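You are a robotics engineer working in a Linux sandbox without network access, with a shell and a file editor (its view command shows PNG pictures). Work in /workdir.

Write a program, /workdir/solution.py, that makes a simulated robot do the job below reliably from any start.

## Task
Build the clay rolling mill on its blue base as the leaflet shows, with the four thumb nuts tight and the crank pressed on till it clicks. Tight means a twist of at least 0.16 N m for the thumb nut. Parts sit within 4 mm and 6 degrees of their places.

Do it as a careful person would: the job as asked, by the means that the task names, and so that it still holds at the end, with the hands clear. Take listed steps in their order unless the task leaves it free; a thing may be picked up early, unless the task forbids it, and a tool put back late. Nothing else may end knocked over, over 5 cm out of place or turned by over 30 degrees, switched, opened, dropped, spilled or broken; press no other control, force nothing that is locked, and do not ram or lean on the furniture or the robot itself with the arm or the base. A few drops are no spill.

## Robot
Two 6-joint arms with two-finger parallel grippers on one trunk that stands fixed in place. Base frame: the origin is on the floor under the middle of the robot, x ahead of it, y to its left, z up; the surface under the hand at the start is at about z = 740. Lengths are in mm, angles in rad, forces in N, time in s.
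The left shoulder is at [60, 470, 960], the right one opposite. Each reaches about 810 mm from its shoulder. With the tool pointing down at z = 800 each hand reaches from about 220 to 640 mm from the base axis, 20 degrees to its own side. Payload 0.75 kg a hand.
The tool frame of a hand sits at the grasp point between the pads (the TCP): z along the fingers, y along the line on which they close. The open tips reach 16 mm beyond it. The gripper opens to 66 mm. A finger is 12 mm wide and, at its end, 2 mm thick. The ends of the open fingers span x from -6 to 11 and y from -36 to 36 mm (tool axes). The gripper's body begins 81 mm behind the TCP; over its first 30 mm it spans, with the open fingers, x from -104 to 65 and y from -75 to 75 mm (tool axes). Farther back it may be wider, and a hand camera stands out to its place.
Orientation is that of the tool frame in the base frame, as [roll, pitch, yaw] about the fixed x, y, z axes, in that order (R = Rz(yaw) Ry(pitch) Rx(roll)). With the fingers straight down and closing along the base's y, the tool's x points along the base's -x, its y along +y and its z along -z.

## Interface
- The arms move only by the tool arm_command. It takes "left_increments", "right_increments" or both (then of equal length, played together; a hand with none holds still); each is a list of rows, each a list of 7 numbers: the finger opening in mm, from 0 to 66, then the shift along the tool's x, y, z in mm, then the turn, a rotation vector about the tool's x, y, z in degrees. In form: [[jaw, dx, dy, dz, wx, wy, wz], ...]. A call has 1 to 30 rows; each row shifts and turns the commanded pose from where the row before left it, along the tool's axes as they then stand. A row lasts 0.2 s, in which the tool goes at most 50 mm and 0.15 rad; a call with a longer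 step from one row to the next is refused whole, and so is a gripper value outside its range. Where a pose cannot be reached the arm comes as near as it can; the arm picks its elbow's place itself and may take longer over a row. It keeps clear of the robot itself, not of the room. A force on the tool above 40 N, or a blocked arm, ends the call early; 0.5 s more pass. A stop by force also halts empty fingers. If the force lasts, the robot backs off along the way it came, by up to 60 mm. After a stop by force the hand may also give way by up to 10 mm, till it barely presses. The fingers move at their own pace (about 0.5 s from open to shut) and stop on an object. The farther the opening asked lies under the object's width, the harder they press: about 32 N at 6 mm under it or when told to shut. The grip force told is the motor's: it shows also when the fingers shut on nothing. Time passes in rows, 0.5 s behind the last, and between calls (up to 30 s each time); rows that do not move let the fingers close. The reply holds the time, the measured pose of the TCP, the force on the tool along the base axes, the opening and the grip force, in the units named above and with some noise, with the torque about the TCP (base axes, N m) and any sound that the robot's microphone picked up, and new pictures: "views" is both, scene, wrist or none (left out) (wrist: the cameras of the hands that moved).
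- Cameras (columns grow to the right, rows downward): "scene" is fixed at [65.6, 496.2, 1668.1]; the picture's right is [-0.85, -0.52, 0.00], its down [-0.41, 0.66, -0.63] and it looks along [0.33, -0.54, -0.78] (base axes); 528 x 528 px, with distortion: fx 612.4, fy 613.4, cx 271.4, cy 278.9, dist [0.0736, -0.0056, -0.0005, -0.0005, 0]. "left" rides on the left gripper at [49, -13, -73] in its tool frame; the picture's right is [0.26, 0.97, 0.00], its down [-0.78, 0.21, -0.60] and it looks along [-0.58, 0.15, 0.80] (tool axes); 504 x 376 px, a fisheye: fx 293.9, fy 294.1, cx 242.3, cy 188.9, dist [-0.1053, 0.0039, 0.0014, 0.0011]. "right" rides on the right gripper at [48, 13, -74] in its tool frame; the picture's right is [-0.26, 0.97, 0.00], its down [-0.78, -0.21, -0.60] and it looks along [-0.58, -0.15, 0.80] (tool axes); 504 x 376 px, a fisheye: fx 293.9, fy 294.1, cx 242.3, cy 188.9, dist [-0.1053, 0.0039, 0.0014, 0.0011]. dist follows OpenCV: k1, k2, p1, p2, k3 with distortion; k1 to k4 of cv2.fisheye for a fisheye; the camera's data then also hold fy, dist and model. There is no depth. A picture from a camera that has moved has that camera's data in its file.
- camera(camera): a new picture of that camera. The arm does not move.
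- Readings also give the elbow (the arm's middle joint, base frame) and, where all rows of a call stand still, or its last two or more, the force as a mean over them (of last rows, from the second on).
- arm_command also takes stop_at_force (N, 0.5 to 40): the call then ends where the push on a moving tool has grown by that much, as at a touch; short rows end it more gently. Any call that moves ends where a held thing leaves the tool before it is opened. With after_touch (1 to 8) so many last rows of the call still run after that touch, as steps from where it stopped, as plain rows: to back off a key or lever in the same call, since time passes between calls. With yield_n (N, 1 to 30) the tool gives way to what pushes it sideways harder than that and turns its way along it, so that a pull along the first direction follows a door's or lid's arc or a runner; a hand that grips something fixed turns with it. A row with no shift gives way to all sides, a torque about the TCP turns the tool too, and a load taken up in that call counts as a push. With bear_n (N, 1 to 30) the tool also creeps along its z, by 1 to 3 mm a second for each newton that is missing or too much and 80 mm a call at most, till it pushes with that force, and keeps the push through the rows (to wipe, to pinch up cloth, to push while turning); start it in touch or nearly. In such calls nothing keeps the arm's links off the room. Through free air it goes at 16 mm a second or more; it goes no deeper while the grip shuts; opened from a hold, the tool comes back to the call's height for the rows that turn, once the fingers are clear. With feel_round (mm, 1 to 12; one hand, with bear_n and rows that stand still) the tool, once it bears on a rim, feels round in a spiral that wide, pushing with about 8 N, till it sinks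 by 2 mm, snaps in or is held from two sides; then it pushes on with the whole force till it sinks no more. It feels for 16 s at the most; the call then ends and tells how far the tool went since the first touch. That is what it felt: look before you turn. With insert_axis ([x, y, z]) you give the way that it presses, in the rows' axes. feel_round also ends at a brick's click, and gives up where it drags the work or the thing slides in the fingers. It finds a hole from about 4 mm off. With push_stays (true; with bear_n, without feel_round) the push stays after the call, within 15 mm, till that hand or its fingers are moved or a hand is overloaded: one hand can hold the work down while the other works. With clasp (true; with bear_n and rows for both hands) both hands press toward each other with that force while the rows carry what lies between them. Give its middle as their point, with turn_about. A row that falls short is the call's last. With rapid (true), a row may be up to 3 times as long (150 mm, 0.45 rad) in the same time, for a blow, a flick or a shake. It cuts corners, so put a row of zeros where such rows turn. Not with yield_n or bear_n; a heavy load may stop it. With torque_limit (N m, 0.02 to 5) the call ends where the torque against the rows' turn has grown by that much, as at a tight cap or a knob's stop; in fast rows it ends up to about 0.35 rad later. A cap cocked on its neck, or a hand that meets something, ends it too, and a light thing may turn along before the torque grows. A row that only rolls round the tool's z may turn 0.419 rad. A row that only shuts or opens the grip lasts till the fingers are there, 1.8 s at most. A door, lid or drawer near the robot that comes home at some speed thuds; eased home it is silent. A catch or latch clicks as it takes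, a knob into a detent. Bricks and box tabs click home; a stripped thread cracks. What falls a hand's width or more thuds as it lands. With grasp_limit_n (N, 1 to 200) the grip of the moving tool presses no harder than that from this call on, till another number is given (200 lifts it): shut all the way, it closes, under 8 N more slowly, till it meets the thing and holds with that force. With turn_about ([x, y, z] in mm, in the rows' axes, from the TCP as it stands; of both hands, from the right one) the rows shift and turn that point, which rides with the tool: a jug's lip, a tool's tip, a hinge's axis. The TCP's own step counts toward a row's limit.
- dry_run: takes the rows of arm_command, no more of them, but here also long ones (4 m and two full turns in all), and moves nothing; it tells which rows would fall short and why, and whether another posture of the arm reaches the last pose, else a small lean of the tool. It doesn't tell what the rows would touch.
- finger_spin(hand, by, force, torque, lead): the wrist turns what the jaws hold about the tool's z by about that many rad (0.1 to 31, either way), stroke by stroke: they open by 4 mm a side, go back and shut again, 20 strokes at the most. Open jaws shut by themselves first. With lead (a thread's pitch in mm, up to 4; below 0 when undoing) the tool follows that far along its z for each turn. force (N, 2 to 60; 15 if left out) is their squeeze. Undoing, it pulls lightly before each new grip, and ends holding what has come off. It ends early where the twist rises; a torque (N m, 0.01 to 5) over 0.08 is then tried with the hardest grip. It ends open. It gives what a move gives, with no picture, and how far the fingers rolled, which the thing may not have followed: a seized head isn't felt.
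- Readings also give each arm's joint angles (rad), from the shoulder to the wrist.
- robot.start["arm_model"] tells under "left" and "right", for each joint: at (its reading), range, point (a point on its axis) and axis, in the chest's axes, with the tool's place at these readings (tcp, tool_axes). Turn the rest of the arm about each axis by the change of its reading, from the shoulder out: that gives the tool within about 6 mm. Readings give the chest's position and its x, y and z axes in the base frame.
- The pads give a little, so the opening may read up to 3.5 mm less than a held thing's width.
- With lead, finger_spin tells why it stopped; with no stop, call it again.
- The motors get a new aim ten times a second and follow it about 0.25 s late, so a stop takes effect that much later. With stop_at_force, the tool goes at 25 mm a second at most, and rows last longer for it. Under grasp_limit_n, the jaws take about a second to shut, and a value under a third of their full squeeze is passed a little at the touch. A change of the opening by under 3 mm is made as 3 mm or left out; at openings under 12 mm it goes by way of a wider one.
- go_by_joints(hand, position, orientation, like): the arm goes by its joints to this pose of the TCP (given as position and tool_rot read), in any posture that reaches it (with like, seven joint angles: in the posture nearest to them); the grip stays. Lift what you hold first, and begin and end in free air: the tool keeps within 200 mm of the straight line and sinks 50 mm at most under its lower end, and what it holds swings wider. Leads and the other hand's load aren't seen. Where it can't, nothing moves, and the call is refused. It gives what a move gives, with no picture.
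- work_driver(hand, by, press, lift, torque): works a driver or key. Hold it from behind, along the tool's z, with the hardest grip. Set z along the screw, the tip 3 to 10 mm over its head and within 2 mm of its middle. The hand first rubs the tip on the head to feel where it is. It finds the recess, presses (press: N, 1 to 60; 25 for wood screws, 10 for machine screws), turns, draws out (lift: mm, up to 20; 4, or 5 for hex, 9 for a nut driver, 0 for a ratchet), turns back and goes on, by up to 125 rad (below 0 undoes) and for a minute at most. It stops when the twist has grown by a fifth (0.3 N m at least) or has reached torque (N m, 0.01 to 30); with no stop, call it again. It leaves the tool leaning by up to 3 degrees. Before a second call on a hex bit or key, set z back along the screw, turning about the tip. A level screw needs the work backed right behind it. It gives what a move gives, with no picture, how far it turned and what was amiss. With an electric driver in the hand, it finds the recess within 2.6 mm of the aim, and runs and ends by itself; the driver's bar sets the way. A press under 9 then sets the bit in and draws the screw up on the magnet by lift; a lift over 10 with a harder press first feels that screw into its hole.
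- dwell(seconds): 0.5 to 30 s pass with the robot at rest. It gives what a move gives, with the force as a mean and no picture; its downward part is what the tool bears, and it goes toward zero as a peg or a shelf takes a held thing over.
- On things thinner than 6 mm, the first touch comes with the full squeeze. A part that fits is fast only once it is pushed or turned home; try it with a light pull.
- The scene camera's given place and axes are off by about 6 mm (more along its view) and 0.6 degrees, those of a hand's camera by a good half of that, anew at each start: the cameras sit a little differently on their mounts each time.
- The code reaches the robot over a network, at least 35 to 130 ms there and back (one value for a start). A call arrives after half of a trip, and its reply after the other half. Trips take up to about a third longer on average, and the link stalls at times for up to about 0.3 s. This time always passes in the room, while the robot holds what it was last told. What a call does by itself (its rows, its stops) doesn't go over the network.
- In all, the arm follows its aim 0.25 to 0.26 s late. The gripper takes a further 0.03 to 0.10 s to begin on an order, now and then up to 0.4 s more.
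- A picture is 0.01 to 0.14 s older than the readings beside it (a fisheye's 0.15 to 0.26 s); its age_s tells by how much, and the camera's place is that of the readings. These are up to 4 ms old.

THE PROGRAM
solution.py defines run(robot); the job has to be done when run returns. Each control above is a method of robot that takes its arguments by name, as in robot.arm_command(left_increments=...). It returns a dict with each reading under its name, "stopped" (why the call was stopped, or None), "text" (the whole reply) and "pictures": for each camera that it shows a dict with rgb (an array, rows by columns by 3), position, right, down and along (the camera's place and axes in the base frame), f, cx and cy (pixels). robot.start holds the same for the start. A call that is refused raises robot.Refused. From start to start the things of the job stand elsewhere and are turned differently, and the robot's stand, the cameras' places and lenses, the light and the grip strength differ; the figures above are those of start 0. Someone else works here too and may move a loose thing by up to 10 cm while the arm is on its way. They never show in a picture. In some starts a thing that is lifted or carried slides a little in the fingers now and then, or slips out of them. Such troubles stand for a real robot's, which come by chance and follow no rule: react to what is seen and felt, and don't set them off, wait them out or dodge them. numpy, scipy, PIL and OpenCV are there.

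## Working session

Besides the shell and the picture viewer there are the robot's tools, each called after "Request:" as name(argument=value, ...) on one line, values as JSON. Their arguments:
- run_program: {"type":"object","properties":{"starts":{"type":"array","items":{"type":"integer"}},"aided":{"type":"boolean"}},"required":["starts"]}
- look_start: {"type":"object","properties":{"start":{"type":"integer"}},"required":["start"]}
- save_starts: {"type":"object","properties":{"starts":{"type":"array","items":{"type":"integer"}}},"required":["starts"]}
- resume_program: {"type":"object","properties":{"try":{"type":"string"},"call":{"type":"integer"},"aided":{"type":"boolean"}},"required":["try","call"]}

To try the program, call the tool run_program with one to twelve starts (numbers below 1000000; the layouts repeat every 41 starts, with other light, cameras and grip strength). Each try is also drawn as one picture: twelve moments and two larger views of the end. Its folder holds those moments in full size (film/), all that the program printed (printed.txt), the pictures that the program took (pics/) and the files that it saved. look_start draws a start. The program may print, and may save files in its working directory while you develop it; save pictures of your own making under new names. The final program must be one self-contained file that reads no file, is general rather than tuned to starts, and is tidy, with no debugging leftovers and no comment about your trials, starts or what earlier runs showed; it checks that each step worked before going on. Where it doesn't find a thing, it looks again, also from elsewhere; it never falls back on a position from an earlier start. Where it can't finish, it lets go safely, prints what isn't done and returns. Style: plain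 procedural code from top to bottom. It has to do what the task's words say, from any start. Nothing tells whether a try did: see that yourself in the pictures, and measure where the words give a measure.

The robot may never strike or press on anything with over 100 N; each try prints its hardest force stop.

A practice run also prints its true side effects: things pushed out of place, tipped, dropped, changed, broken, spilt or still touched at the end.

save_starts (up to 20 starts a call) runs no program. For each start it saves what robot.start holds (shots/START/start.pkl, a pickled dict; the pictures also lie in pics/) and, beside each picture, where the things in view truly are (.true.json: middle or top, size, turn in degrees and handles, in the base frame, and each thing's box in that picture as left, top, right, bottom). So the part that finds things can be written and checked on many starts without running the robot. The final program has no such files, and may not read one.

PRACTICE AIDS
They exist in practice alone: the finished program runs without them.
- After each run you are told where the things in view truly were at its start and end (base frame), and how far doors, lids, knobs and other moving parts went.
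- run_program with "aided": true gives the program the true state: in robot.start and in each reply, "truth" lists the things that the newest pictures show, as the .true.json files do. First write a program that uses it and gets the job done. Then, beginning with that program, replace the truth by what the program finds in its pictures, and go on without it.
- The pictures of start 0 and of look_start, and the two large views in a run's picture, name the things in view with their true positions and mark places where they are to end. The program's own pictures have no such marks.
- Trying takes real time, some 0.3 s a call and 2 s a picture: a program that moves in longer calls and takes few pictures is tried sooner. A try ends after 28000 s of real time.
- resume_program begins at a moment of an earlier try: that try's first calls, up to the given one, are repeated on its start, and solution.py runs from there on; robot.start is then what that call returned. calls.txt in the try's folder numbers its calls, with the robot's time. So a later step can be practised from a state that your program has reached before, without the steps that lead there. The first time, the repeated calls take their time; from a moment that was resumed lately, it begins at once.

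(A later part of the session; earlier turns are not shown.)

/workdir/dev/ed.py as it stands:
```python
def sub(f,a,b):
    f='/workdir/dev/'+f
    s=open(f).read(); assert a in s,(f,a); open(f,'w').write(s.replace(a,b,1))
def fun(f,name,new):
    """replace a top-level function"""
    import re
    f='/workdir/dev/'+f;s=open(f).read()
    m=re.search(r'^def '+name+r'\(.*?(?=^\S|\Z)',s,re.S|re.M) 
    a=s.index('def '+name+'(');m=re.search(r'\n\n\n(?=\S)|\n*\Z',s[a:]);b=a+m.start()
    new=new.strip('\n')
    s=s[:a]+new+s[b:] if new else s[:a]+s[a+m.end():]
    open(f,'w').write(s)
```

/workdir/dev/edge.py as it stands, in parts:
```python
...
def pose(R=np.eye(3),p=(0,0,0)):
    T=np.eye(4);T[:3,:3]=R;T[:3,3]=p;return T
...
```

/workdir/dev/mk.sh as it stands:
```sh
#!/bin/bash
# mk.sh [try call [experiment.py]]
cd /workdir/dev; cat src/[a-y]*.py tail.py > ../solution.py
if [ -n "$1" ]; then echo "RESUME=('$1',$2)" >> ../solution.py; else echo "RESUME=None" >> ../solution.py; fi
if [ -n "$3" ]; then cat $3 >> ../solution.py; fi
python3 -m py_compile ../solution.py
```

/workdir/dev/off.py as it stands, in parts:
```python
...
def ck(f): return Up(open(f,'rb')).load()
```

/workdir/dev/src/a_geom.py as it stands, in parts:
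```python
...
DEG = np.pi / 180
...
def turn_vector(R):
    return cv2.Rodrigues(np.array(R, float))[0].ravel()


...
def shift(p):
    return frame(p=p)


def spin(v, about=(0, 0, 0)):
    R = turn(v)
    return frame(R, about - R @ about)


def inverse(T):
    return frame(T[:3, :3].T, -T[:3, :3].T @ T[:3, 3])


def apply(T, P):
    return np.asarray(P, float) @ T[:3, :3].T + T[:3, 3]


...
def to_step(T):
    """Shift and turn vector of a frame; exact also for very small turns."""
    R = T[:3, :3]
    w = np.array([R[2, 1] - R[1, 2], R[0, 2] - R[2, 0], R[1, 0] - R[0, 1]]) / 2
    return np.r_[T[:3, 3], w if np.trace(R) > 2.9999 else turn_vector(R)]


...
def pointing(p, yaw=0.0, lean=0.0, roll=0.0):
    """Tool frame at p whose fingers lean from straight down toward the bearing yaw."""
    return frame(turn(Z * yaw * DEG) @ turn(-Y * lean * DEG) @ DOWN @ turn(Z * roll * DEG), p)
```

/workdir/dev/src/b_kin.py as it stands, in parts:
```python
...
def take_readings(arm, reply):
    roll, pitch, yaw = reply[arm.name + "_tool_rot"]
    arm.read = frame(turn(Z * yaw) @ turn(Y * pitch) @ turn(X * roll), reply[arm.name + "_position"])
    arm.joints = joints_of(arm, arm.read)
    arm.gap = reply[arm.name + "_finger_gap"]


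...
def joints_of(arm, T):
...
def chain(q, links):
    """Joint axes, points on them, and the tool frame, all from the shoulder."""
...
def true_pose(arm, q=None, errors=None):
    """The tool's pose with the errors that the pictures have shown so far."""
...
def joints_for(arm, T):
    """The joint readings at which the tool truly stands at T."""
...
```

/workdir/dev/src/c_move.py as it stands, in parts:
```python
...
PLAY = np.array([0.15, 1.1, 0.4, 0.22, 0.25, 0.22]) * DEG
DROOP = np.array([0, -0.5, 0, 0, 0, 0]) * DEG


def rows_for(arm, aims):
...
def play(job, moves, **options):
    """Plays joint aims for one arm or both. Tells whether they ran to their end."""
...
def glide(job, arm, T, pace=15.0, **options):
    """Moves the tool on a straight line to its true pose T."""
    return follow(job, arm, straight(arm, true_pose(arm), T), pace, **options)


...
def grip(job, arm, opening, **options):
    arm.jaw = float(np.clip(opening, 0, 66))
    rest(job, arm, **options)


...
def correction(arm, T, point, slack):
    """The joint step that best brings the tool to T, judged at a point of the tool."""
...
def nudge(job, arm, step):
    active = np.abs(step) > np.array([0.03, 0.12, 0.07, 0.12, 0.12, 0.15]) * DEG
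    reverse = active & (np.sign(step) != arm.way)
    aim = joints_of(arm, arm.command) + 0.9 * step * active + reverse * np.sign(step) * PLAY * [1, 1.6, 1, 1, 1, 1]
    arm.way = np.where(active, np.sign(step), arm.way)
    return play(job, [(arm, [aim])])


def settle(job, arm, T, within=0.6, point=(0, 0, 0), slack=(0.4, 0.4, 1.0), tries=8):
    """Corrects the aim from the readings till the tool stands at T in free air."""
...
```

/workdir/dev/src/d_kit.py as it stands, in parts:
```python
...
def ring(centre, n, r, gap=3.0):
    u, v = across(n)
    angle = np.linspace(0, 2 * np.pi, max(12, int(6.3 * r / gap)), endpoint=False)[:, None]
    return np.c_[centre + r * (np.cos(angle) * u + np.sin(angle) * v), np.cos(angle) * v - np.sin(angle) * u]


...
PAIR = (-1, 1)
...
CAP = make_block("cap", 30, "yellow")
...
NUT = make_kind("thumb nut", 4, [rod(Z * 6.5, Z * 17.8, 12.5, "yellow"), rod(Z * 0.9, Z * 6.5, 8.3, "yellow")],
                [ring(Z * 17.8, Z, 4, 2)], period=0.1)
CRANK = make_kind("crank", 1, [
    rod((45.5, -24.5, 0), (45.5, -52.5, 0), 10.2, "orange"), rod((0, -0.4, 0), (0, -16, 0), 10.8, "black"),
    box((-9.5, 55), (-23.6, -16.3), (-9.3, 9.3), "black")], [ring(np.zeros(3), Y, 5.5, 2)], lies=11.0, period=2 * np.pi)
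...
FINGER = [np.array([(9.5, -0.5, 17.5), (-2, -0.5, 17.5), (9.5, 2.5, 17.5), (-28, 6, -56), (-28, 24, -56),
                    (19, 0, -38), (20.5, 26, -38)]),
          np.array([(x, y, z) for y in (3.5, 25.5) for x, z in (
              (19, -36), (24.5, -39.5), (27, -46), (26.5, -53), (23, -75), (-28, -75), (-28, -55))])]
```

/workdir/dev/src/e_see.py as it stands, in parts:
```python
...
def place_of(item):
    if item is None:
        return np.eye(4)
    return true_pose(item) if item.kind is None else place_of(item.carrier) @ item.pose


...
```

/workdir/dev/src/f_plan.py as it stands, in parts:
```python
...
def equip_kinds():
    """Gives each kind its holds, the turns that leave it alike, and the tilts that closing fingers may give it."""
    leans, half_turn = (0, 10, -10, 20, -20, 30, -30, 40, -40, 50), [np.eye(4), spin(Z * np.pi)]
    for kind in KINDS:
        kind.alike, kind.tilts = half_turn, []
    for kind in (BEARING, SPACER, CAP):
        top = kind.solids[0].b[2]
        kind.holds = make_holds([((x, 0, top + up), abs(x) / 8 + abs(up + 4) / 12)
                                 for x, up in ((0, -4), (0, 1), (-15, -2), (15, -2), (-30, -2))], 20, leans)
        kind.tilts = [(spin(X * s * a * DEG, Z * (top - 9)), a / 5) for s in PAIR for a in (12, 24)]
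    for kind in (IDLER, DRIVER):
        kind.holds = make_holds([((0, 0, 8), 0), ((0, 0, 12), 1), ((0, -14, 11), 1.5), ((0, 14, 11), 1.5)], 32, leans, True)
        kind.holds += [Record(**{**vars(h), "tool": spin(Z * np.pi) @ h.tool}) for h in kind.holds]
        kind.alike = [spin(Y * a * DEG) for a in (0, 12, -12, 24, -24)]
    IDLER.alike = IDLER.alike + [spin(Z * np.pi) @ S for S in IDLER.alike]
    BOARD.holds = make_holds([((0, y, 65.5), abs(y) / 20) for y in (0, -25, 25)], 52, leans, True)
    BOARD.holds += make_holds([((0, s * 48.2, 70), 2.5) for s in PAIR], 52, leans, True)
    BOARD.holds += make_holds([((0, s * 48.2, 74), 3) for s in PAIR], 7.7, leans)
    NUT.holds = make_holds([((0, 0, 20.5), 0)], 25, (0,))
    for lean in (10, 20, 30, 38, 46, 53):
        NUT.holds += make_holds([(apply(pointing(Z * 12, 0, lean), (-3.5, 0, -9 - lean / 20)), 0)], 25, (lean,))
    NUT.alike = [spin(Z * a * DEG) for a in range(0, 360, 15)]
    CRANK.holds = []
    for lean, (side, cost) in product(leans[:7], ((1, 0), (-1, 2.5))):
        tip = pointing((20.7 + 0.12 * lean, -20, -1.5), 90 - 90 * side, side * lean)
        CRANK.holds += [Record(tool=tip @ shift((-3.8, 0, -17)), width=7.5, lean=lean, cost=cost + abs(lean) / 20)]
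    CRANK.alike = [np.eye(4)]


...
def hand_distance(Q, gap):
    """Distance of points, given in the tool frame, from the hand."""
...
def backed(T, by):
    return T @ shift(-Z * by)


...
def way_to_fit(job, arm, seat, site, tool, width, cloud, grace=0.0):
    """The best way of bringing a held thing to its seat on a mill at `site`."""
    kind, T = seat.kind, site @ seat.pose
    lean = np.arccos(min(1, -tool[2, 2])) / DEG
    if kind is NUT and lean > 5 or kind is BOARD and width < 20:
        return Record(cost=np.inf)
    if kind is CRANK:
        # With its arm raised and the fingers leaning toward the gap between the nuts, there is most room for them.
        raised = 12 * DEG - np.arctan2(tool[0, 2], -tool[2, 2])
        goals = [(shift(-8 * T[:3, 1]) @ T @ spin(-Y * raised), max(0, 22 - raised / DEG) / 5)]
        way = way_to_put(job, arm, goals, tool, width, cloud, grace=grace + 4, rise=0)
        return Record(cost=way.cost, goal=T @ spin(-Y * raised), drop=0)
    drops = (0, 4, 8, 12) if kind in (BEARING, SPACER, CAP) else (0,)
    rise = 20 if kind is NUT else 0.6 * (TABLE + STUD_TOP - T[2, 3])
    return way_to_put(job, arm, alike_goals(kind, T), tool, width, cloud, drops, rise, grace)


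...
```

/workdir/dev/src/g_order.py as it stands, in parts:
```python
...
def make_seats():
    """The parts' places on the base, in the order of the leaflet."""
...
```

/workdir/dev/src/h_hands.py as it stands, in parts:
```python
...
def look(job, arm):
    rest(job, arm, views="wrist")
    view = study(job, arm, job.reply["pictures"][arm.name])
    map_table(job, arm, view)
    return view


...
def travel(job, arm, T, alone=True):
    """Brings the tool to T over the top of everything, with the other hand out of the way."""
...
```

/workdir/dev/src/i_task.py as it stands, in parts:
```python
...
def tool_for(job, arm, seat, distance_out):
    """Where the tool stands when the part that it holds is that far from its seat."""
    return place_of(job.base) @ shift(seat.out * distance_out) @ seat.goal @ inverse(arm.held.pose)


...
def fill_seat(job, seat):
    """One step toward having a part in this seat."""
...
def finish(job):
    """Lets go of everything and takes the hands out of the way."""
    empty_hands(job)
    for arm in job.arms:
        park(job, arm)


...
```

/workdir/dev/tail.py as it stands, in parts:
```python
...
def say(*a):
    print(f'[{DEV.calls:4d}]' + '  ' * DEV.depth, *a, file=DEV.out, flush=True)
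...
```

```bash
cd /workdir/dev && cat > q3.py <<'E'
from off import *
from scipy.spatial import ConvexHull
import sys
H=ConvexHull(np.vstack(FINGER)).equations
def fd(Q,gap):
    Q=Q.copy();Q[:,1]=np.abs(Q[:,1])-gap/2
    d=(Q@H[:,:3].T+H[:,3]).max(1);return d.min(),Q[d.argmin()]
def show(run,a,b,ckrun=None):
    tr=pickle.load(open(f'/workdir/runs/{run}/trace.pkl','rb'))
    job=ck(f'/workdir/runs/{ckrun or run}/ck_{a}.pkl');arm=job.arms[1];seat=job.seats[-1]
    for n,name,kw,r in tr:
        if n==b:
            take_readings(arm,r);E=inverse(place_of(job.base))@place_of(arm.held)
            P=apply(inverse(true_pose(arm))@place_of(job.base),np.vstack([apply(s.pose,np.vstack([ring(Z*z,Z,12.5,1)[:,:3] for z in(6.5,12,17.8)])) for s in job.seats if s.kind is NUT]))
            print(run,n,'held',to_step(arm.held.pose)[:3],'raised',round(-to_step(seat.goal)[4]/DEG),E[:3,3]-seat.goal[:3,3],'hull',*fd(P,arm.gap),'hd',hand_distance(P,arm.gap).min().round(1),r.get('heard') or '')
np.set_printoptions(precision=1)
show('028_start0',802,815);show('028_start0',859,874);show('028_start0',859,876)
show('028_start4',835,842);show('028_start4',887,894);show('028_start4',938,947);show('028_start4',991,1003);show('028_start4',991,1004)
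show('027_start3',781,793);show('027_start3',781,794);show('029_start4',835,878,'028_start4')
import re
L=open(f'/workdir/runs/028_start1/out.txt').read().split('\n')
A=[int(l[1:5]) for l in L if 'CHECKPOINT press_crank' in l]
for a,b in zip(A,(1015,1076,1131)): show('028_start1',a,b)
# stiffness
tr=pickle.load(open('/workdir/runs/029_start4/trace.pkl','rb'));job=ck('/workdir/runs/028_start4/ck_835.pkl');arm=job.arms[1]
D=[]
for n,name,kw,r in tr:
    take_readings(arm,r);c=joints_of(arm,r['cmd'][1][0]);axes,pts,T=chain(arm.joints,arm.links)
    F=-np.array(r['right_contact_force']);M=-np.array(r['right_torque'])
    tau=np.cross(axes,(T[:3,3]-pts)/1000)@F+axes@M
    D.append(np.r_[(c-arm.joints)/DEG,tau]);print(n,D[-1][:6].round(2),tau,F,'STOP' if r['stopped'] else '',r.get('heard') or '')
D=np.array(D)
for j in range(6): print(j,np.polyfit(D[:,j],D[:,6+j],1).round(2),np.corrcoef(D[:,j],D[:,6+j])[0,1])
E
python3 q3.py | cut -c1-170
```

```text
028_start0 815 held [23.9 20.4 21.3] raised 19 [0.8 0.8 0.2] hull 3.4406462704537155 [ -9.3  18.2 -20. ] hd -0.1 
028_start0 874 held [22.4 20.2 22.8] raised 29 [ 1.5  1.1 -0.2] hull 3.2617950736632118 [ -9.4  17.9 -19.6] hd -0.2 
028_start0 876 held [22.4 20.2 22.8] raised 29 [ 2.5  2.7 -0.2] hull 1.7491527243591936 [ -8.5  16.4 -19.7] hd -1.6 snap
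028_start4 842 held [24.8 20.2 18.4] raised 22 [ 0.  -0.4  1. ] hull 3.941663054564824 [ -8.   20.1 -22.7] hd 0.6 
028_start4 894 held [24.  20.3 19. ] raised 25 [-0.   0.   0.8] hull 3.7409016952221172 [ -9.2  19.4 -22. ] hd 0.2 
028_start4 947 held [22.9 20.3 18.7] raised 25 [0.6 0.7 0.4] hull 2.9148698709701115 [ -9.8  18.7 -22.8] hd -0.7 
028_start4 1003 held [23.8 20.2 22. ] raised 23 [1.6 0.5 0.1] hull 3.677896498690391 [ -8.8  18.3 -19.3] hd 0.3 
028_start4 1004 held [23.8 20.2 22. ] raised 23 [1.5 1.5 0.7] hull 3.109531285223998 [ -8.8  17.4 -18.7] hd -0.2 snap
027_start3 793 held [25.6 20.  20.5] raised 21 [ 1.7  0.1 -0.2] hull 3.9517845232255677 [ -7.3  19.5 -20.9] hd 0.8 
027_start3 794 held [25.6 20.  20.5] raised 21 [1.4 0.9 0.2] hull 3.3486692713180464 [ -7.6  18.6 -20.4] hd 0.1 snap
029_start4 878 held [24.8 20.2 18.4] raised 22 [ 2.5 -0.4  0.9] hull 3.048151839067838 [ -5.7  19.7 -23.2] hd 0.0 
028_start1 1015 held [26.8 20.  18.3] raised 20 [ 1.8 -0.  -0.1] hull 2.246458845148757 [ -5.8  18.8 -23.3] hd -0.7 
028_start1 1076 held [24.  20.  18.6] raised 18 [2.2 0.4 0.4] hull 2.724599909080448 [ -8.3  18.6 -22.4] hd -0.6 
028_start1 1131 held [23.5 20.  19.7] raised 20 [2.1 0.7 0.3] hull 3.366614477134945 [ -9.2  18.6 -21.1] hd -0.1 
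836 [ 0.6  0.9 -0.4  0.2 -0.6  0.2] [ 1.7 -0.5 -4.7  0.4 -3.5  0. ] [ 6.8 14.2 -3.4]  
837 [ 0.6  1.  -0.4  0.2 -0.5 -0.1] [ 1.9 -0.3 -4.9  0.2 -3.7  0. ] [ 7.2 15.2 -4.3]  
838 [ 0.7  1.  -0.4  0.2 -0.5 -0.1] [ 2.1 -0.2 -5.3  0.3 -3.8  0. ] [ 8.  17.1 -4.3]  
839 [ 0.7  1.1 -0.4  0.2 -0.3 -0.3] [ 2.   0.4 -5.7  0.2 -3.8  0. ] [10.2 20.2 -4.8]  
840 [ 0.8  1.2 -0.5  0.3 -0.6 -0.6] [ 2.2  2.8 -2.9  0.3 -3.1 -0.1] [ 6.5 15.4 -9.4]  
841 [ 0.9  1.5 -0.8  0.3 -0.6 -0.6] [ 2.7  2.7 -4.3  0.3 -3.9 -0.1] [ 9.  20.5 -9.9]  
842 [ 1.1  1.7 -1.   0.3 -0.6 -0.6] [ 3.5  2.1 -8.3  0.2 -6.  -0.2] [ 16.4  32.8 -10.6]  
843 [ 0.8  1.7 -1.   0.3 -0.6 -0.6] [ 3.   2.5 -7.9  0.1 -5.7 -0.1] [ 16.7  31.8 -11. ]  
844 [ 0.6  1.6 -0.8  0.3 -0.8 -0.7] [ 2.1  3.5 -5.6  0.1 -4.5 -0.1] [ 14.6  26.  -11.8]  
845 [ 0.8  1.6 -0.8  0.3 -0.8 -0.7] [ 2.9  3.4 -5.7  0.3 -4.6 -0.1] [ 13.2  26.9 -11.4]  
846 [ 1.1  1.6 -0.8  0.3 -0.8 -0.7] [ 2.9  3.5 -6.3  0.1 -5.  -0.2] [ 14.9  29.  -12.2]  
847 [ 1.3  1.5 -0.7  0.4 -1.  -0.8] [ 4.   3.1 -7.5  0.4 -5.7 -0.1] [ 15.2  33.  -12.1]  
848 [ 1.1  1.5 -0.7  0.4 -1.  -0.6] [ 3.5  3.8 -5.2  0.3 -4.4 -0.2] [ 11.6  26.7 -12.1]  
849 [ 1.   0.9 -0.6  0.5 -1.2 -0.7] [ 2.9  3.3 -3.4  0.4 -3.7 -0.2] [  7.3  18.6 -11.2]  
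850 [ 1.   0.4 -0.5  0.5 -1.3 -0.7] [ 3.2  0.2 -7.1  0.4 -4.5 -0.1] [11.6 25.8 -4.9]  
851 [ 1.   0.9 -0.6  0.5 -1.2 -0.7] [ 3.3  2.5 -4.7  0.4 -4.  -0.2] [ 8.9 22.3 -9.5]  
852 [ 1.1  1.4 -0.5  0.5 -1.2 -0.6] [ 3.   5.4 -2.   0.7 -3.5 -0.1] [  6.6  18.3 -15.2]  
853 [ 1.1  1.9 -0.5  0.5 -1.2 -0.7] [ 3.5  4.5 -6.2  0.4 -5.3 -0.1] [ 15.   31.3 -14.5]  
854 [ 1.   1.3 -0.4  0.5 -1.4 -0.7] [ 4.   2.6 -7.5  0.4 -5.7 -0.2] [ 14.2  31.8 -11.1]  
855 [ 1.   1.4 -0.3  0.6 -1.1 -0.8] [ 2.2  8.3  2.5  0.6 -1.3 -0.1] [  1.7   9.4 -18.7]  
856 [ 1.   1.4  0.1  0.6 -1.3 -0.8] [ 2.5  5.8 -1.5  0.5 -2.6 -0.1] [  7.3  18.2 -14.2]  
857 [ 1.   1.4 -0.2  0.5 -1.4 -0.7] [ 3.3  3.4 -4.5  0.6 -3.9 -0.1] [  9.9  24.  -10.7]  
858 [ 1.   1.4 -0.4  0.5 -1.4 -0.7] [ 3.2  4.8 -1.1  0.8 -2.7 -0.1] [  3.6  14.8 -13.1]  
859 [ 1.   1.3 -0.7  0.5 -1.4 -0.7] [ 3.2  3.3 -5.   0.5 -4.5 -0.1] [ 10.9  24.5 -11.6]  
860 [ 1.   1.3 -0.4  0.5 -1.4 -0.7] [ 3.   5.5 -0.8  0.7 -2.7 -0.1] [  3.9  14.8 -14.5]  
861 [ 1.   1.3 -0.4  0.  -1.4 -0.7] [ 3.1  2.6 -6.8  0.  -5.1 -0.2] [ 14.5  29.  -10.4]  
862 [ 1.   1.3 -0.4 -0.3 -1.3 -0.9] [ 2.9  3.9 -4.9 -0.3 -4.3 -0.3] [ 12.3  25.2 -12.3]  
863 [ 0.9  1.3 -0.4  0.3 -1.4 -0.9] [ 3.2  2.4 -7.   0.1 -5.3 -0.1] [ 14.2  29.  -10.3]  
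864 [ 0.9  1.3 -0.4  0.8 -1.4 -0.9] [ 3.   4.3 -3.1  0.5 -3.7 -0.1] [  7.6  19.8 -13.1]  
865 [ 1.1  1.3 -0.3  0.8 -1.4 -0.8] [ 3.4  2.6 -6.1  0.6 -4.8 -0.1] [ 12.3  27.2 -10.4]  
866 [ 1.1  1.3 -0.3  0.3 -1.4 -0.8] [ 3.   6.6  0.2  0.7 -2.3 -0.2] [  3.4  14.  -16.2]  
867 [ 1.1  1.3 -0.3  0.2 -1.8 -0.6] [ 3.3  6.5 -1.   0.6 -3.1 -0.3] [  5.8  17.8 -16.9]  
868 [ 1.2  1.3 -0.3  0.2 -2.1 -0.5] [0.1 2.2 2.5 0.3 1.4 0. ] [-2.5 -2.4 -2.3] STOP 
869 [ 1.1  1.3 -0.3  0.7 -1.6 -0.8] [ 3.9  4.3 -2.8  0.4 -3.8 -0.2] [  5.5  19.5 -13.7]  
870 [ 1.1  1.3 -0.4  0.7 -1.1 -0.7] [ 3.7  1.6 -6.2  0.3 -4.5 -0.2] [10.7 25.7 -7.8]  
871 [ 1.1  1.3 -0.3  0.5 -0.7 -0.6] [ 3.2  5.  -0.3  0.7 -1.9 -0.1] [  2.2  13.3 -12.3]  
872 [ 1.1  1.2 -0.2  0.6 -1.3 -0.6] [ 4.1  2.3 -6.3  0.6 -4.9 -0.1] [11.2 28.  -9.7]  
873 [ 1.1  1.3 -0.3  0.7 -1.1 -1.1] [ 3.5  6.1  1.5  0.6 -1.4 -0.3] [ -1.1   9.4 -14.4]  
874 [ 1.1  1.3 -0.3  0.7 -1.1 -1.4] [ 3.5  3.8 -2.5  0.4 -2.9 -0.3] [  5.5  18.2 -10.7]  
875 [ 1.1  1.2 -0.2  0.7 -1.3 -0.7] [ 3.9  4.2 -2.3  0.7 -3.  -0.2] [  4.7  18.7 -11.8]  
876 [ 1.1  1.2 -0.2  0.7 -1.3 -0.3] [ 3.2  6.6  2.4  0.7 -1.  -0.2] [ -2.2   7.3 -15. ]  
877 [ 1.1  1.3 -0.3  0.7 -1.1  0.1] [ 2.5  5.6  0.3  0.7 -1.8 -0.1] [  2.5  11.5 -13.5]  
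878 [ 1.1  1.3 -0.3  0.6 -1.2 -0.6] [ 2.8  6.4  2.1  0.6 -1.1 -0.2] [ -1.    7.5 -14.6]  
0 [2.1 0.9] 0.4635479772823678
1 [ 3.3 -0.7] 0.3968790496842737
2 [ 7.5 -0.2] 0.5352109269068172
3 [0.8 0.1] 0.7041558272656369
4 [-1.2 -5. ] -0.3041778843839871
5 [ 0.2 -0. ] 0.6749573094789881
```

```bash
cd /workdir/dev && cat > q4.py <<'E'
from off import *
from scipy.spatial import ConvexHull
H=ConvexHull(np.vstack(FINGER)).equations
def fd(Q,gap):
    Q=Q.copy();Q[:,1]=np.abs(Q[:,1])-gap/2
    return (Q@H[:,:3].T+H[:,3]).max(1).min()
seats=make_seats()
P=np.vstack([apply(s.pose,np.vstack([ring(Z*z,Z,12.5,1)[:,:3] for z in(6.5,12,17.8)])) for s in seats if s.kind is NUT]+[apply(s.pose,s.kind.cloud) for s in seats if s.kind is CAP])
for side in (1,-1):
  for lean in (10,0,-10,-20,-30):
    for tipz,tipx in((-1.5,20.7+.12*lean),(3,20.7+.12*lean),(3,18)):
        tool=pointing((tipx,-20,tipz),90-90*side,side*lean)@shift((-3.8,0,-17))
        own=apply(inverse(tool),CRANK.cloud[CRANK.cloud[:,1]>-16]);hd=apply(inverse(tool),CRANK.cloud[CRANK.cloud[:,1]<-24])
        out=[]
        for fl in (0,10,15,20,25,30,35,40):
            raised=fl*DEG-np.arctan2(tool[0,2],-tool[2,2])
            T=shift((0,-79.5,83))@spin(-Y*raised)@tool
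            Q=apply(inverse(T),P);out.append(f'{fl}/{raised/DEG:.0f}:{fd(Q,6.8):.1f}({hand_distance(Q,6.8).min():.1f})')
        print(side,lean,tipz,round(tipx),f'hub {fd(own,20):.1f} handle {fd(hd,20):.1f} |',' '.join(out))
E
python3 q4.py; ls ../runs/029_start4/film | tail -3
```

```text
1 10 -1.5 22 hub 2.8 handle 7.2 | 0/-10:-4.5(-7.0) 10/0:-1.5(-4.9) 15/5:0.1(-3.7) 20/10:-0.7(-2.3) 25/15:-3.8(-3.7) 30/20:-6.3(-5.7) 35/25:-8.0(-7.5) 40/30:-8.5(-7.9)
1 10 3 22 hub 4.8 handle 8.0 | 0/-10:-3.0(-5.3) 10/0:0.0(-3.2) 15/5:1.7(-1.9) 20/10:1.4(-0.6) 25/15:-1.8(-1.9) 30/20:-4.5(-4.3) 35/25:-6.7(-6.2) 40/30:-8.0(-7.7)
1 10 3 18 hub 1.3 handle 11.8 | 0/-10:-2.2(-5.0) 10/0:0.9(-2.9) 15/5:2.2(-1.6) 20/10:-1.3(-1.2) 25/15:-4.2(-3.8) 30/20:-6.1(-5.9) 35/25:-7.7(-7.4) 40/30:-7.6(-7.8)
1 0 -1.5 21 hub 3.2 handle 7.0 | 0/0:-3.0(-5.5) 10/10:-0.0(-3.4) 15/15:1.6(-2.2) 20/20:0.0(-0.8) 25/25:-3.0(-2.9) 30/30:-5.6(-5.2) 35/35:-7.3(-7.1) 40/40:-8.2(-7.9)
1 0 3 21 hub 4.4 handle 8.5 | 0/0:-1.4(-3.7) 10/10:1.7(-1.6) 15/15:3.3(-0.4) 20/20:1.8(1.0) 25/25:-1.4(-1.4) 30/30:-4.0(-3.6) 35/35:-5.8(-5.4) 40/40:-6.7(-6.6)
1 0 3 18 hub 1.8 handle 11.1 | 0/0:-1.0(-3.7) 10/10:2.1(-1.6) 15/15:3.1(-0.4) 20/20:-0.2(-0.7) 25/25:-3.0(-2.9) 30/30:-5.3(-4.9) 35/35:-6.6(-6.4) 40/40:-6.4(-6.6)
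1 -10 -1.5 20 hub 2.8 handle 6.0 | 0/10:-1.6(-4.2) 10/20:1.4(-2.1) 15/25:3.1(-0.8) 20/30:0.4(-0.0) 25/35:-2.5(-2.6) 30/40:-4.9(-4.5) 35/45:-6.6(-6.3) 40/50:-7.0(-7.0)
1 -10 3 20 hub 3.3 handle 8.2 | 0/10:0.2(-2.4) 10/20:3.2(-0.3) 15/25:4.8(0.9) 20/30:1.4(1.0) 25/35:-1.3(-1.6) 30/40:-3.8(-3.4) 35/45:-5.4(-5.1) 40/50:-5.3(-5.3)
1 -10 3 18 hub 2.4 handle 9.5 | 0/10:0.3(-2.5) 10/20:3.3(-0.4) 15/25:3.5(1.0) 20/30:0.4(-0.1) 25/35:-2.3(-2.4) 30/40:-4.6(-4.2) 35/45:-5.8(-5.4) 40/50:-5.2(-5.4)
1 -20 -1.5 18 hub 2.2 handle 4.3 | 0/20:-0.2(-3.0) 10/30:2.8(-0.9) 15/35:3.5(0.4) 20/40:0.2(0.0) 25/45:-2.7(-2.4) 30/50:-4.8(-4.4) 35/55:-6.1(-5.8) 40/60:-5.7(-5.9)
1 -20 3 18 hub 3.7 handle 7.0 | 0/20:1.5(-1.3) 10/30:4.7(0.8) 15/35:3.8(2.5) 20/40:0.8(0.3) 25/45:-1.7(-1.8) 30/50:-3.8(-3.6) 35/55:-4.7(-4.4) 40/60:-3.9(-4.2)
1 -20 3 18 hub 3.6 handle 7.2 | 0/20:1.6(-1.4) 10/30:4.7(0.7) 15/35:3.7(2.5) 20/40:0.7(0.1) 25/45:-2.0(-1.8) 30/50:-3.9(-3.6) 35/55:-4.7(-4.4) 40/60:-3.9(-4.2)
1 -30 -1.5 17 hub 1.3 handle 1.5 | 0/30:1.0(-2.1) 10/40:4.1(0.1) 15/45:2.9(1.8) 20/50:-0.2(-0.6) 25/55:-2.9(-2.5) 30/60:-4.7(-4.3) 35/65:-5.4(-5.1) 40/70:-4.5(-4.9)
1 -30 3 17 hub 3.1 handle 5.0 | 0/30:2.7(-0.5) 10/40:5.9(2.0) 15/45:2.7(2.6) 20/50:0.0(-0.3) 25/55:-2.3(-2.1) 30/60:-3.7(-3.5) 35/65:-3.6(-3.6) 40/70:-2.7(-3.4)
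1 -30 3 18 hub 4.0 handle 4.4 | 0/30:2.8(-0.3) 10/40:6.2(2.1) 15/45:3.4(3.3) 20/50:0.5(0.2) 25/55:-1.7(-1.8) 30/60:-3.4(-3.1) 35/65:-3.5(-3.4) 40/70:-2.7(-3.2)
-1 10 -1.5 22 hub 1.9 handle 7.6 | 0/-10:-6.2(-7.0) 10/0:-5.2(-4.9) 15/5:-3.8(-3.5) 20/10:-1.6(-4.0) 25/15:-3.6(-6.1) 30/20:-4.7(-7.6) 35/25:-5.4(-7.9) 40/30:-5.9(-7.9)
-1 10 3 22 hub 4.1 handle 8.0 | 0/-10:-4.5(-5.3) 10/0:-3.5(-3.2) 15/5:-2.1(-1.9) 20/10:0.0(-2.2) 25/15:-1.7(-4.4) 30/20:-3.0(-6.7) 35/25:-3.6(-7.9) 40/30:-4.1(-7.9)
-1 10 3 18 hub 0.7 handle 11.8 | 0/-10:-4.8(-5.0) 10/0:-2.9(-2.7) 15/5:-0.9(-1.4) 20/10:-0.9(-4.0) 25/15:-2.5(-6.0) 30/20:-3.3(-7.6) 35/25:-4.0(-7.9) 40/30:-4.5(-7.8)
-1 0 -1.5 21 hub 2.8 handle 8.0 | 0/0:-4.9(-5.5) 10/10:-3.8(-3.4) 15/15:-2.1(-1.9) 20/20:-0.3(-3.3) 25/25:-2.4(-5.4) 30/30:-3.4(-7.4) 35/35:-4.1(-7.9) 40/40:-4.6(-7.9)
-1 0 3 21 hub 4.3 handle 8.9 | 0/0:-3.2(-3.7) 10/10:-2.0(-1.6) 15/15:-0.2(-0.3) 20/20:1.3(-1.5) 25/25:-0.6(-3.6) 30/30:-1.8(-5.6) 35/35:-2.4(-6.8) 40/40:-2.9(-6.6)
-1 0 3 18 hub 1.9 handle 11.5 | 0/0:-3.6(-3.7) 10/10:-1.6(-1.5) 15/15:0.5(-0.6) 20/20:0.2(-2.9) 25/25:-1.3(-4.9) 30/30:-2.2(-6.5) 35/35:-2.8(-6.8) 40/40:-3.3(-6.6)
-1 -10 -1.5 20 hub 2.6 handle 7.0 | 0/10:-3.8(-4.2) 10/20:-2.3(-2.1) 15/25:-0.3(-0.6) 20/30:0.5(-2.7) 25/35:-1.4(-4.6) 30/40:-2.4(-6.4) 35/45:-3.0(-7.2) 40/50:-3.5(-7.0)
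-1 -10 3 20 hub 3.3 handle 9.0 | 0/10:-2.3(-2.4) 10/20:-0.4(-0.3) 15/25:1.7(1.4) 20/30:1.8(-1.4) 25/35:0.2(-3.4) 30/40:-0.9(-5.0) 35/45:-1.5(-5.5) 40/50:-2.0(-5.3)
-1 -10 3 18 hub 2.8 handle 10.3 | 0/10:-2.6(-2.5) 10/20:-0.1(-0.2) 15/25:2.0(0.3) 20/30:1.2(-2.2) 25/35:-0.2(-4.0) 30/40:-1.2(-5.5) 35/45:-1.8(-5.6) 40/50:-2.3(-5.4)
-1 -20 -1.5 18 hub 2.3 handle 5.5 | 0/20:-3.0(-3.0) 10/30:-0.8(-0.7) 15/35:1.4(0.1) 20/40:0.8(-2.2) 25/45:-0.6(-4.5) 30/50:-1.5(-5.8) 35/55:-2.2(-6.1) 40/60:-2.7(-5.9)
-1 -20 3 18 hub 3.7 handle 8.1 | 0/20:-1.6(-1.3) 10/30:1.4(1.1) 15/35:3.6(1.0) 20/40:2.1(-1.5) 25/45:0.7(-3.2) 30/50:-0.2(-4.4) 35/55:-0.9(-4.4) 40/60:-1.4(-4.2)
-1 -20 3 18 hub 3.5 handle 8.4 | 0/20:-1.7(-1.4) 10/30:1.4(1.1) 15/35:3.6(0.7) 20/40:1.9(-1.8) 25/45:0.6(-3.4) 30/50:-0.3(-4.4) 35/55:-0.9(-4.4) 40/60:-1.5(-4.2)
-1 -30 -1.5 17 hub 2.4 handle 3.4 | 0/30:-2.4(-2.1) 10/40:0.8(0.4) 15/45:3.0(-0.3) 20/50:1.2(-2.5) 25/55:-0.1(-4.3) 30/60:-1.0(-5.1) 35/65:-1.6(-5.1) 40/70:-2.1(-4.9)
-1 -30 3 17 hub 3.1 handle 6.6 | 0/30:-0.8(-0.5) 10/40:3.0(2.9) 15/45:3.7(0.2) 20/50:2.2(-1.9) 25/55:0.9(-3.3) 30/60:0.1(-3.6) 35/65:-0.5(-3.6) 40/70:-1.0(-3.4)
-1 -30 3 18 hub 3.9 handle 5.9 | 0/30:-0.7(-0.3) 10/40:3.0(2.8) 15/45:4.1(0.8) 20/50:2.6(-1.3) 25/55:1.3(-2.9) 30/60:0.4(-3.4) 35/65:-0.3(-3.4) 40/70:-0.8(-3.2)
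09_1004s.png
10_1235s.png
11_1378s.png
```

```bash
cd /workdir && cat > dev/x1.py <<'E'
def experiment(job):
    arm = job.arms[1]
    nut = job.seats[-3].part
    for seat in job.seats[-3:-1]:
        arm.jaw = 38
        T = pointing(apply(place_of(job.base) @ seat.pose, Z * 19), -60)
        travel(job, arm, backed(T, 30)); look(job, arm)
        T = pointing(apply(place_of(job.base) @ seat.pose, Z * 19), -60)
        glide(job, arm, T, 8); settle(job, arm, T); grip(job, arm, 0)
        q0 = arm.joints + DROOP
        rng = np.random.default_rng(1)
        say('BEGIN')
        for k in range(70):
            axes, pts, T = chain(arm.joints, arm.links)
            W = rng.uniform(-1, 1, 6) * [9, 9, 12, 0.3, 0.3, 0.15]
            tau = np.cross(axes, (T[:3, 3] - pts) / 1000) @ W[:3] + axes @ W[3:]
            play(job, [(arm, [arm.joints + DROOP + tau / np.array([3, 3, 4, 1.5, 2.5, 0.3]) * DEG] * 4)])
        say('STOP')
        play(job, [(arm, [arm.joints + DROOP] * 2)]); grip(job, arm, 38); glide(job, arm, backed(true_pose(arm), 40))
E
dev/mk.sh 028_start4 803 x1.py
```

```text
(no output)
```

Request:
resume_program(try="028_start4", call=803, aided=true)

```text
start 4: the program ran to its end; ended at 1523 s after 160 calls; force stops 0; side effects: none; picture: runs/030_start4/film.png
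truly, at the start (base frame, mm): bearing block middle [611.0, 293.0, 755.0], turned 155.0 degrees; bearing block middle [536.0, -314.0, 755.0], turned 14.0 degrees; spacer block middle [325.0, 270.0, 758.0], turned -30.0 degrees; spacer block middle [612.0, -202.0, 758.0], turned -173.0 degrees; cap block middle [328.0, -37.0, 755.0], turned 14.0 degrees; cap block middle [328.0, 174.0, 755.0], turned 22.0 degrees; idle roller middle [462.0, 252.0, 762.0], turned -176.0 degrees; drive roller middle [533.0, 247.0, 762.0], turned -177.0 degrees; feed board middle [504.0, -131.0, 775.0], turned -168.0 degrees; feed board middle [438.0, -238.0, 775.0], turned -7.0 degrees; thumb nut middle [386.0, -75.0, 749.0], turned -104.0 degrees; thumb nut middle [322.0, 344.0, 749.0], turned 112.0 degrees; thumb nut middle [319.0, -173.0, 749.0], turned -158.0 degrees; thumb nut middle [590.0, -42.0, 749.0], turned -132.0 degrees; hand crank middle [371.0, -328.0, 751.0], turned 16.0 degrees; rolling mill base middle [470.0, 50.0, 803.0], turned -90.0 degrees
truly, at the end (base frame, mm): bearing block middle [330.0, 84.0, 771.0], turned 90.0 degrees; bearing block middle [331.0, -48.0, 771.0], turned 91.0 degrees; spacer block middle [331.0, 85.0, 804.0], turned 90.0 degrees; spacer block middle [332.0, -47.0, 804.0], turned 89.0 degrees; cap block middle [332.0, -47.0, 838.0], turned -91.0 degrees; cap block middle [331.0, 85.0, 838.0], turned 90.0 degrees; idle roller middle [331.0, 18.0, 785.0], turned -180.0 degrees; drive roller middle [332.0, 11.0, 822.0], turned -180.0 degrees; feed board middle [286.0, 17.0, 786.0], turned -90.0 degrees; feed board middle [376.0, 19.0, 782.0], turned -89.0 degrees; thumb nut middle [358.0, -47.0, 862.0], turned 179.0 degrees; thumb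 nut middle [358.0, 85.0, 862.0], turned 60.0 degrees; thumb nut middle [304.0, -48.0, 862.0], turned -176.0 degrees; thumb nut middle [304.0, 84.0, 862.0], turned 30.0 degrees; hand crank middle [371.0, -328.0, 751.0], turned 16.0 degrees; rolling mill base middle [331.0, 18.0, 803.0], turned -90.0 degrees
```

```bash
cd /workdir/dev && cat > q5.py <<'E'
from off import *
run=sys.argv[1]
L=open(f'/workdir/runs/{run}/out.txt').read().split('\n')
A=[int(l[1:5]) for l in L if 'BEGIN' in l];B=[int(l[1:5]) for l in L if 'STOP' in l]
tr=pickle.load(open(f'/workdir/runs/{run}/trace.pkl','rb'));job=ck('/workdir/runs/028_start4/ck_803.pkl');arm=job.arms[1]
for a,b in zip(A,B):
  D=[]
  for n,name,kw,r in tr:
    if a<n<=b and not r['stopped']:
        take_readings(arm,r);c=joints_of(arm,r['cmd'][1][0]);axes,pts,T=chain(arm.joints,arm.links)
        F=-np.array(r['right_contact_force']);M=-np.array(r['right_torque'])
        tau=np.cross(axes,(T[:3,3]-pts)/1000)@F+axes@M
        D.append(np.r_[(c-arm.joints)/DEG,tau,F,M,arm.read[:3,3]])
  D=np.array(D);print(len(D),arm.joints/DEG,D[:,-3:].std(0))
  for j in range(6):
    p=np.polyfit(D[:,j],D[:,6+j],1);print(j,p.round(2),np.corrcoef(D[:,j],D[:,6+j])[0,1].round(2),'res',(D[:,6+j]-np.polyval(p,D[:,j])).std().round(2),'sd',D[:,j].std().round(2))
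  X_=np.c_[D[:,:6],np.ones(len(D))];S=np.linalg.lstsq(X_,D[:,6:12],rcond=None)[0];print(S.T,(D[:,6:12]-X_@S).std(0))
E
python3 q5.py 030_start4
```

```text
70 [ 52.95  47.27  61.46   3.11  69.8  120.69] [0.54 0.59 0.19]
0 [ 2.82 -0.11] 0.99 res 0.42 sd 0.86
1 [4.16 1.68] 0.89 res 2.31 sd 1.09
2 [6.19 2.  ] 0.63 res 4.14 sd 0.54
3 [1.27 0.03] 0.99 res 0.15 sd 0.68
4 [4.32 0.93] 0.79 res 1.53 sd 0.45
5 [0.23 0.07] 0.73 res 0.05 sd 0.25
[[ 1.64  0.14 -0.25  1.5   0.08 -0.27 -0.03]
 [-1.3   4.5  -0.92  0.62  3.02  0.35  1.46]
 [-1.54  3.38 -1.59  0.43  7.49  0.03  2.32]
 [ 0.36 -0.03  0.02  0.82  0.    0.09  0.01]
 [-0.51  0.58 -0.61 -0.05  4.62 -0.15  1.09]
 [-0.17  0.01  0.    0.18  0.03  0.2   0.08]] [0.37 1.88 2.9  0.14 1.42 0.04]
70 [ 59.61  39.24  75.58  -1.57  60.38 132.41] [0.23 0.49 0.21]
0 [2.86 0.01] 0.98 res 0.52 sd 0.81
1 [3.95 2.06] 0.95 res 1.41 sd 1.04
2 [6.45 3.91] 0.73 res 2.99 sd 0.5
3 [ 1.24 -0.14] 0.98 res 0.16 sd 0.69
4 [3.22 1.5 ] 0.84 res 1.02 sd 0.49
5 [0.13 0.09] 0.59 res 0.05 sd 0.25
[[ 1.04  0.11 -0.37  2.16  0.15 -0.5  -0.2 ]
 [-0.16  3.86 -0.02 -0.03  0.92 -1.33  1.62]
 [-1.51  2.53 -0.6   1.39  5.08 -2.15  3.15]
 [ 0.23  0.01 -0.11  0.99  0.09  0.02 -0.14]
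 [-1.02  0.14 -0.21  0.99  3.32 -0.8   1.33]
 [-0.17  0.01  0.    0.18  0.02  0.12  0.08]] [0.4  1.3  2.13 0.14 0.98 0.03]
```

```bash
cd /workdir && python3 - <<'E'
import sys; sys.path.insert(0,'dev')
from ed import *
sub('src/f_plan.py',"""    for lean, (side, cost) in product(leans[:7], ((1, 0), (-1, 2.5))):
        tip = pointing((20.7 + 0.12 * lean, -20, -1.5), 90 - 90 * side, side * lean)
        CRANK.holds += [Record(tool=tip @ shift((-3.8, 0, -17)), width=7.5, lean=lean, cost=cost + abs(lean) / 20)]
""","""    for lean, side in product((-30, -20, -10, 0, 10), PAIR):
        tip = pointing((21 + 0.12 * lean, -20, 2), 90 - 90 * side, side * lean)
        CRANK.holds += [Record(tool=tip @ shift((-3.8, 0, -17)), width=7.5, lean=lean, cost=2 - 2 * side + (lean + 30) / 7)]
""")
sub('src/f_plan.py',"""        raised = 12 * DEG - np.arctan2(tool[0, 2], -tool[2, 2])
        goals = [(shift(-8 * T[:3, 1]) @ T @ spin(-Y * raised), max(0, 22 - raised / DEG) / 5)]
""","""        raised = (11.5 if tool[0, 0] < 0 else 15) * DEG - np.arctan2(tool[0, 2], -tool[2, 2])
        goals = [(shift(-8 * T[:3, 1]) @ T @ spin(-Y * raised), 0)]
""")
sub('src/c_move.py',"""DROOP = np.array([0, -0.5, 0, 0, 0, 0]) * DEG
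""","""DROOP = np.array([0, -0.5, 0, 0, 0, 0]) * DEG
STIFFNESS = np.array([2850, 4100, 5000, 1260, 3300, 200]) / DEG  # N mm per rad
""")
E
cat >> dev/src/c_move.py <<'E'


def push(job, arm, T, point, force):
    """Aims beyond T, for each joint by as much as it gives way when that point of the tool bears this force."""
    q = joints_for(arm, T)
    axes, points, tool = chain(q, arm.links)
    give = np.cross(axes, apply(tool, point) - points) @ force / STIFFNESS
    arm.way = np.sign(give)
    return play(job, [(arm, [q + DROOP + give + PLAY * arm.way * [1, 0, 0, 1, 1, 1]] * 2)])
E
cat > dev/x1.py <<'E'
def push_crank(job, arm, seat):
    def left(): return seat.out @ (inverse(place_of(job.base)) @ place_of(arm.held) - seat.goal)[:3, 3]
    def rep(tag):
        E = inverse(place_of(job.base)) @ place_of(arm.held)
        say(tag, E[:3, 3] - seat.goal[:3, 3], turn_vector(E[:3, :3] @ seat.goal[:3, :3].T) / DEG, 'd', (joints_of(arm, arm.command) - arm.joints) / DEG, 'F', np.array(job.reply['right_contact_force']), np.array(job.reply['right_torque']), arm.gap)
    for _ in range(8):
        if left() < 2: break
        nudge(job, arm, correction(arm, tool_for(job, arm, seat, left() - 2.5), arm.held.pose[:3, 3], (0.5,) * 3)[0]); rep('n')
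    for f in range(6, 40, 2):
        if job.clicked: return
        ok = push(job, arm, tool_for(job, arm, seat, left()), arm.held.pose[:3, 3], -f * place_of(job.base)[:3, :3] @ seat.out); rep(f)
def experiment(job):
    fill_seat(job, job.seats[-1]); finish(job)
E
dev/mk.sh 028_start4 803 x1.py
```

```text
(no output)
```

Request:
resume_program(try="028_start4", call=803, aided=true)

```text
start 4: the program ran to its end; ended at 1352 s after 45 calls; force stops 0; side effects: none; picture: runs/031_start4/film.png
truly, at the start (base frame, mm): bearing block middle [611.0, 293.0, 755.0], turned 155.0 degrees; bearing block middle [536.0, -314.0, 755.0], turned 14.0 degrees; spacer block middle [325.0, 270.0, 758.0], turned -30.0 degrees; spacer block middle [612.0, -202.0, 758.0], turned -173.0 degrees; cap block middle [328.0, -37.0, 755.0], turned 14.0 degrees; cap block middle [328.0, 174.0, 755.0], turned 22.0 degrees; idle roller middle [462.0, 252.0, 762.0], turned -176.0 degrees; drive roller middle [533.0, 247.0, 762.0], turned -177.0 degrees; feed board middle [504.0, -131.0, 775.0], turned -168.0 degrees; feed board middle [438.0, -238.0, 775.0], turned -7.0 degrees; thumb nut middle [386.0, -75.0, 749.0], turned -104.0 degrees; thumb nut middle [322.0, 344.0, 749.0], turned 112.0 degrees; thumb nut middle [319.0, -173.0, 749.0], turned -158.0 degrees; thumb nut middle [590.0, -42.0, 749.0], turned -132.0 degrees; hand crank middle [371.0, -328.0, 751.0], turned 16.0 degrees; rolling mill base middle [470.0, 50.0, 803.0], turned -90.0 degrees
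truly, at the end (base frame, mm): bearing block middle [330.0, 85.0, 771.0], turned 91.0 degrees; bearing block middle [332.0, -47.0, 771.0], turned 92.0 degrees; spacer block middle [331.0, 86.0, 804.0], turned 91.0 degrees; spacer block middle [333.0, -47.0, 804.0], turned 91.0 degrees; cap block middle [333.0, -47.0, 838.0], turned -89.0 degrees; cap block middle [331.0, 86.0, 838.0], turned 91.0 degrees; idle roller middle [331.0, 18.0, 785.0], turned -179.0 degrees; drive roller middle [332.0, 12.0, 822.0], turned -179.0 degrees; feed board middle [286.0, 17.0, 786.0], turned -89.0 degrees; feed board middle [376.0, 20.0, 782.0], turned -89.0 degrees; thumb nut middle [360.0, -46.0, 862.0], turned -178.0 degrees; thumb nut middle [358.0, 86.0, 862.0], turned 60.0 degrees; thumb nut middle [306.0, -47.0, 862.0], turned -164.0 degrees; thumb nut middle [304.0, 85.0, 862.0], turned 30.0 degrees; hand crank middle [329.0, -88.0, 800.0], turned -179.0 degrees; square window wall middle [345.0, -552.0, 778.0], turned 0.0 degrees
```

```bash
cd /workdir && cut -c1-190 runs/031_start4/out.txt
```

```text
[ 803] CHECKPOINT fill_seat clock 0 real 1
[ 803] fill_seat seat:crank[  0. -81.  83.]
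[ 803]   take crank#79@[ 350. -307.  751.] way(right c0.4 lean-30 at[ 29.2 -20.   14.8] jaw21.5)
[ 805]     look r gap21.4 cra79:1.0/0.8/s2.6
[ 807]     look r gap21.4 cra79:1.0/0.8/s2.4
[ 809]     settle True [ 1.1 -0.   1.1] [-0.7 -0.2  0.5] F [-9.5 -3.3  2.8]
[ 814]     settle True [ 0.2 -0.5  1.6] [-0.7  0.1  0.5] F [-5.3 -1.9 -6.5]
[ 815]     grip r 0 gap 6.6 force 32.7
[ 817]     look r gap6.6 cra79:1.0/0.9/s0.9 HELD  [18.9 19.9 25.8]
[ 817]     CHECKPOINT fit_part clock 1316 real 10
[ 817]     fit_part right seat:crank[  0. -81.  83.]
[ 819]       look r gap6.6 bas51:0.9/1.0/s0.7 spa82:1.0/0.9/s1.3 cap54:1.0/1.0/s3.6 bea83:0.9/0.9/s0.4 cra79:0.9/0.9/s0.9 thu55:1.0/0.9/s1.4 thu66:0.9/0.9/s0.9 HELD  [18.9 19.8 25.6]
[ 821]       settle True [ 0.2 -0.6 -0.1] [-0.1 -0.1  0.5] F [-11.3 -13.4  -0.1]
[ 822]       look r gap6.6 bas51:0.9/1.0/s0.8 dri58:0.5/0.8/s1.4 fee74:1.0/1.0/s0.5 spa82:1.0/1.0/s1.2 cap54:1.0/0.9/s2.9 bea83:0.9/0.8/s0.5 cra79:0.9/0.9/s1.0 thu55:1.0/0.7/s1.0 thu66:0.6/0
[ 830]       settle True [-0.4 -0.3 -0.6] [-0.2  0.8  0. ] F [-3.8 -5.2  1.5]
[ 833]       feed [353.8 -87.9 851.6] miss [-0.3  2.  -1. ] [ 0.5 -0.1 -0.1] F [-12.1 -23.5   5.2]
[ 833]       CHECKPOINT press_crank clock 1334 real 22
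[ 833]       press_crank right seat:crank[  0. -81.  83.]
[ 834]         n [-0.  -7.3  1.2] [-0.2 -0.1  0. ] d [ 0.4  1.1 -0.7  0.4 -0.3 -0. ] F [ -8.4 -15.2   4.4] [-0.4  0.2  0. ] 6.6
[ 835]         n [ 0.1 -4.8  1.3] [-0.  -0.2 -0. ] d [ 0.4  1.2 -0.6  0.4 -0.3 -0.1] F [ -7.7 -16.    5.5] [-0.1  0.2 -0. ] 6.6
[ 836]         n [ 0.1 -2.9  1.3] [ 0.1 -0.3  0. ] d [ 0.4  1.3 -0.6  0.5 -0.2 -0.1] F [ -8.5 -17.4   5. ] [0.1 0.1 0.1] 6.6
[ 837]         n [ 0.  -0.4  1.3] [ 0.3 -0.3 -0. ] d [ 0.4  1.3 -0.5  0.4 -0.3 -0. ] F [-10.  -18.5   6.6] [0.3 0.1 0.1] 6.6
[ 838]         6 [-0.5 -0.3  2.1] [ 0.1 -0.1 -0.2] d [ 0.7 -0.4 -0.4  0.8 -0.7  0.4] F [ -7.7 -19.   -4.6] [ 0.2 -0.3  0.3] 6.6
[ 839]         8 [-0.4 -0.1  2.3] [ 0.1 -0.1 -0.3] d [ 0.9 -0.4 -0.5  1.  -0.9  0.5] F [ -4.3 -15.7  -2.7] [0.  0.  0.3] 6.6
[ 840]         10 [-0.3 -0.   2.4] [ 0.1 -0.1 -0.3] d [ 1.1 -0.5 -0.6  1.1 -1.   0.7] F [ -3.4 -16.5  -1.6] [-0.1 -0.1  0.3] 6.6
[ 841]         12 [-0.2  0.3  2.6] [ 0.2 -0.1 -0.4] d [ 1.3 -0.5 -0.8  1.2 -1.1  0.9] F [  3.  -10.5   2. ] [-0.7  0.4  0.1] 7.0
[ 842]         !! arm_command stopped: None | heard: snap
[ 842]         14 [-0.7  1.4  2.9] [ 0.4 -0.1 -0.6] d [ 1.4 -0.4 -1.   1.3 -1.   0.8] F [ -4.5 -21.2  -2.3] [-0.3  0.1  0.2] 7.0
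[ 844]         grip r 14 gap 14.0 force 0.1
[ 847]       look r gap14.0 spa82:0.6/1.0/s0.6 cap53:1.0/0.9/s0.9 cap54:0.9/0.9/s2.0 thu55:1.0/1.0/s1.8 thu56:1.0/0.7/s1.2 thu66:1.0/1.0/s1.6
[ 847]   SEATED crank seen False [0. 0. 0. 0. 0. 0.]
[ 847] finish
[ 848] END clock 1352 real 37
```

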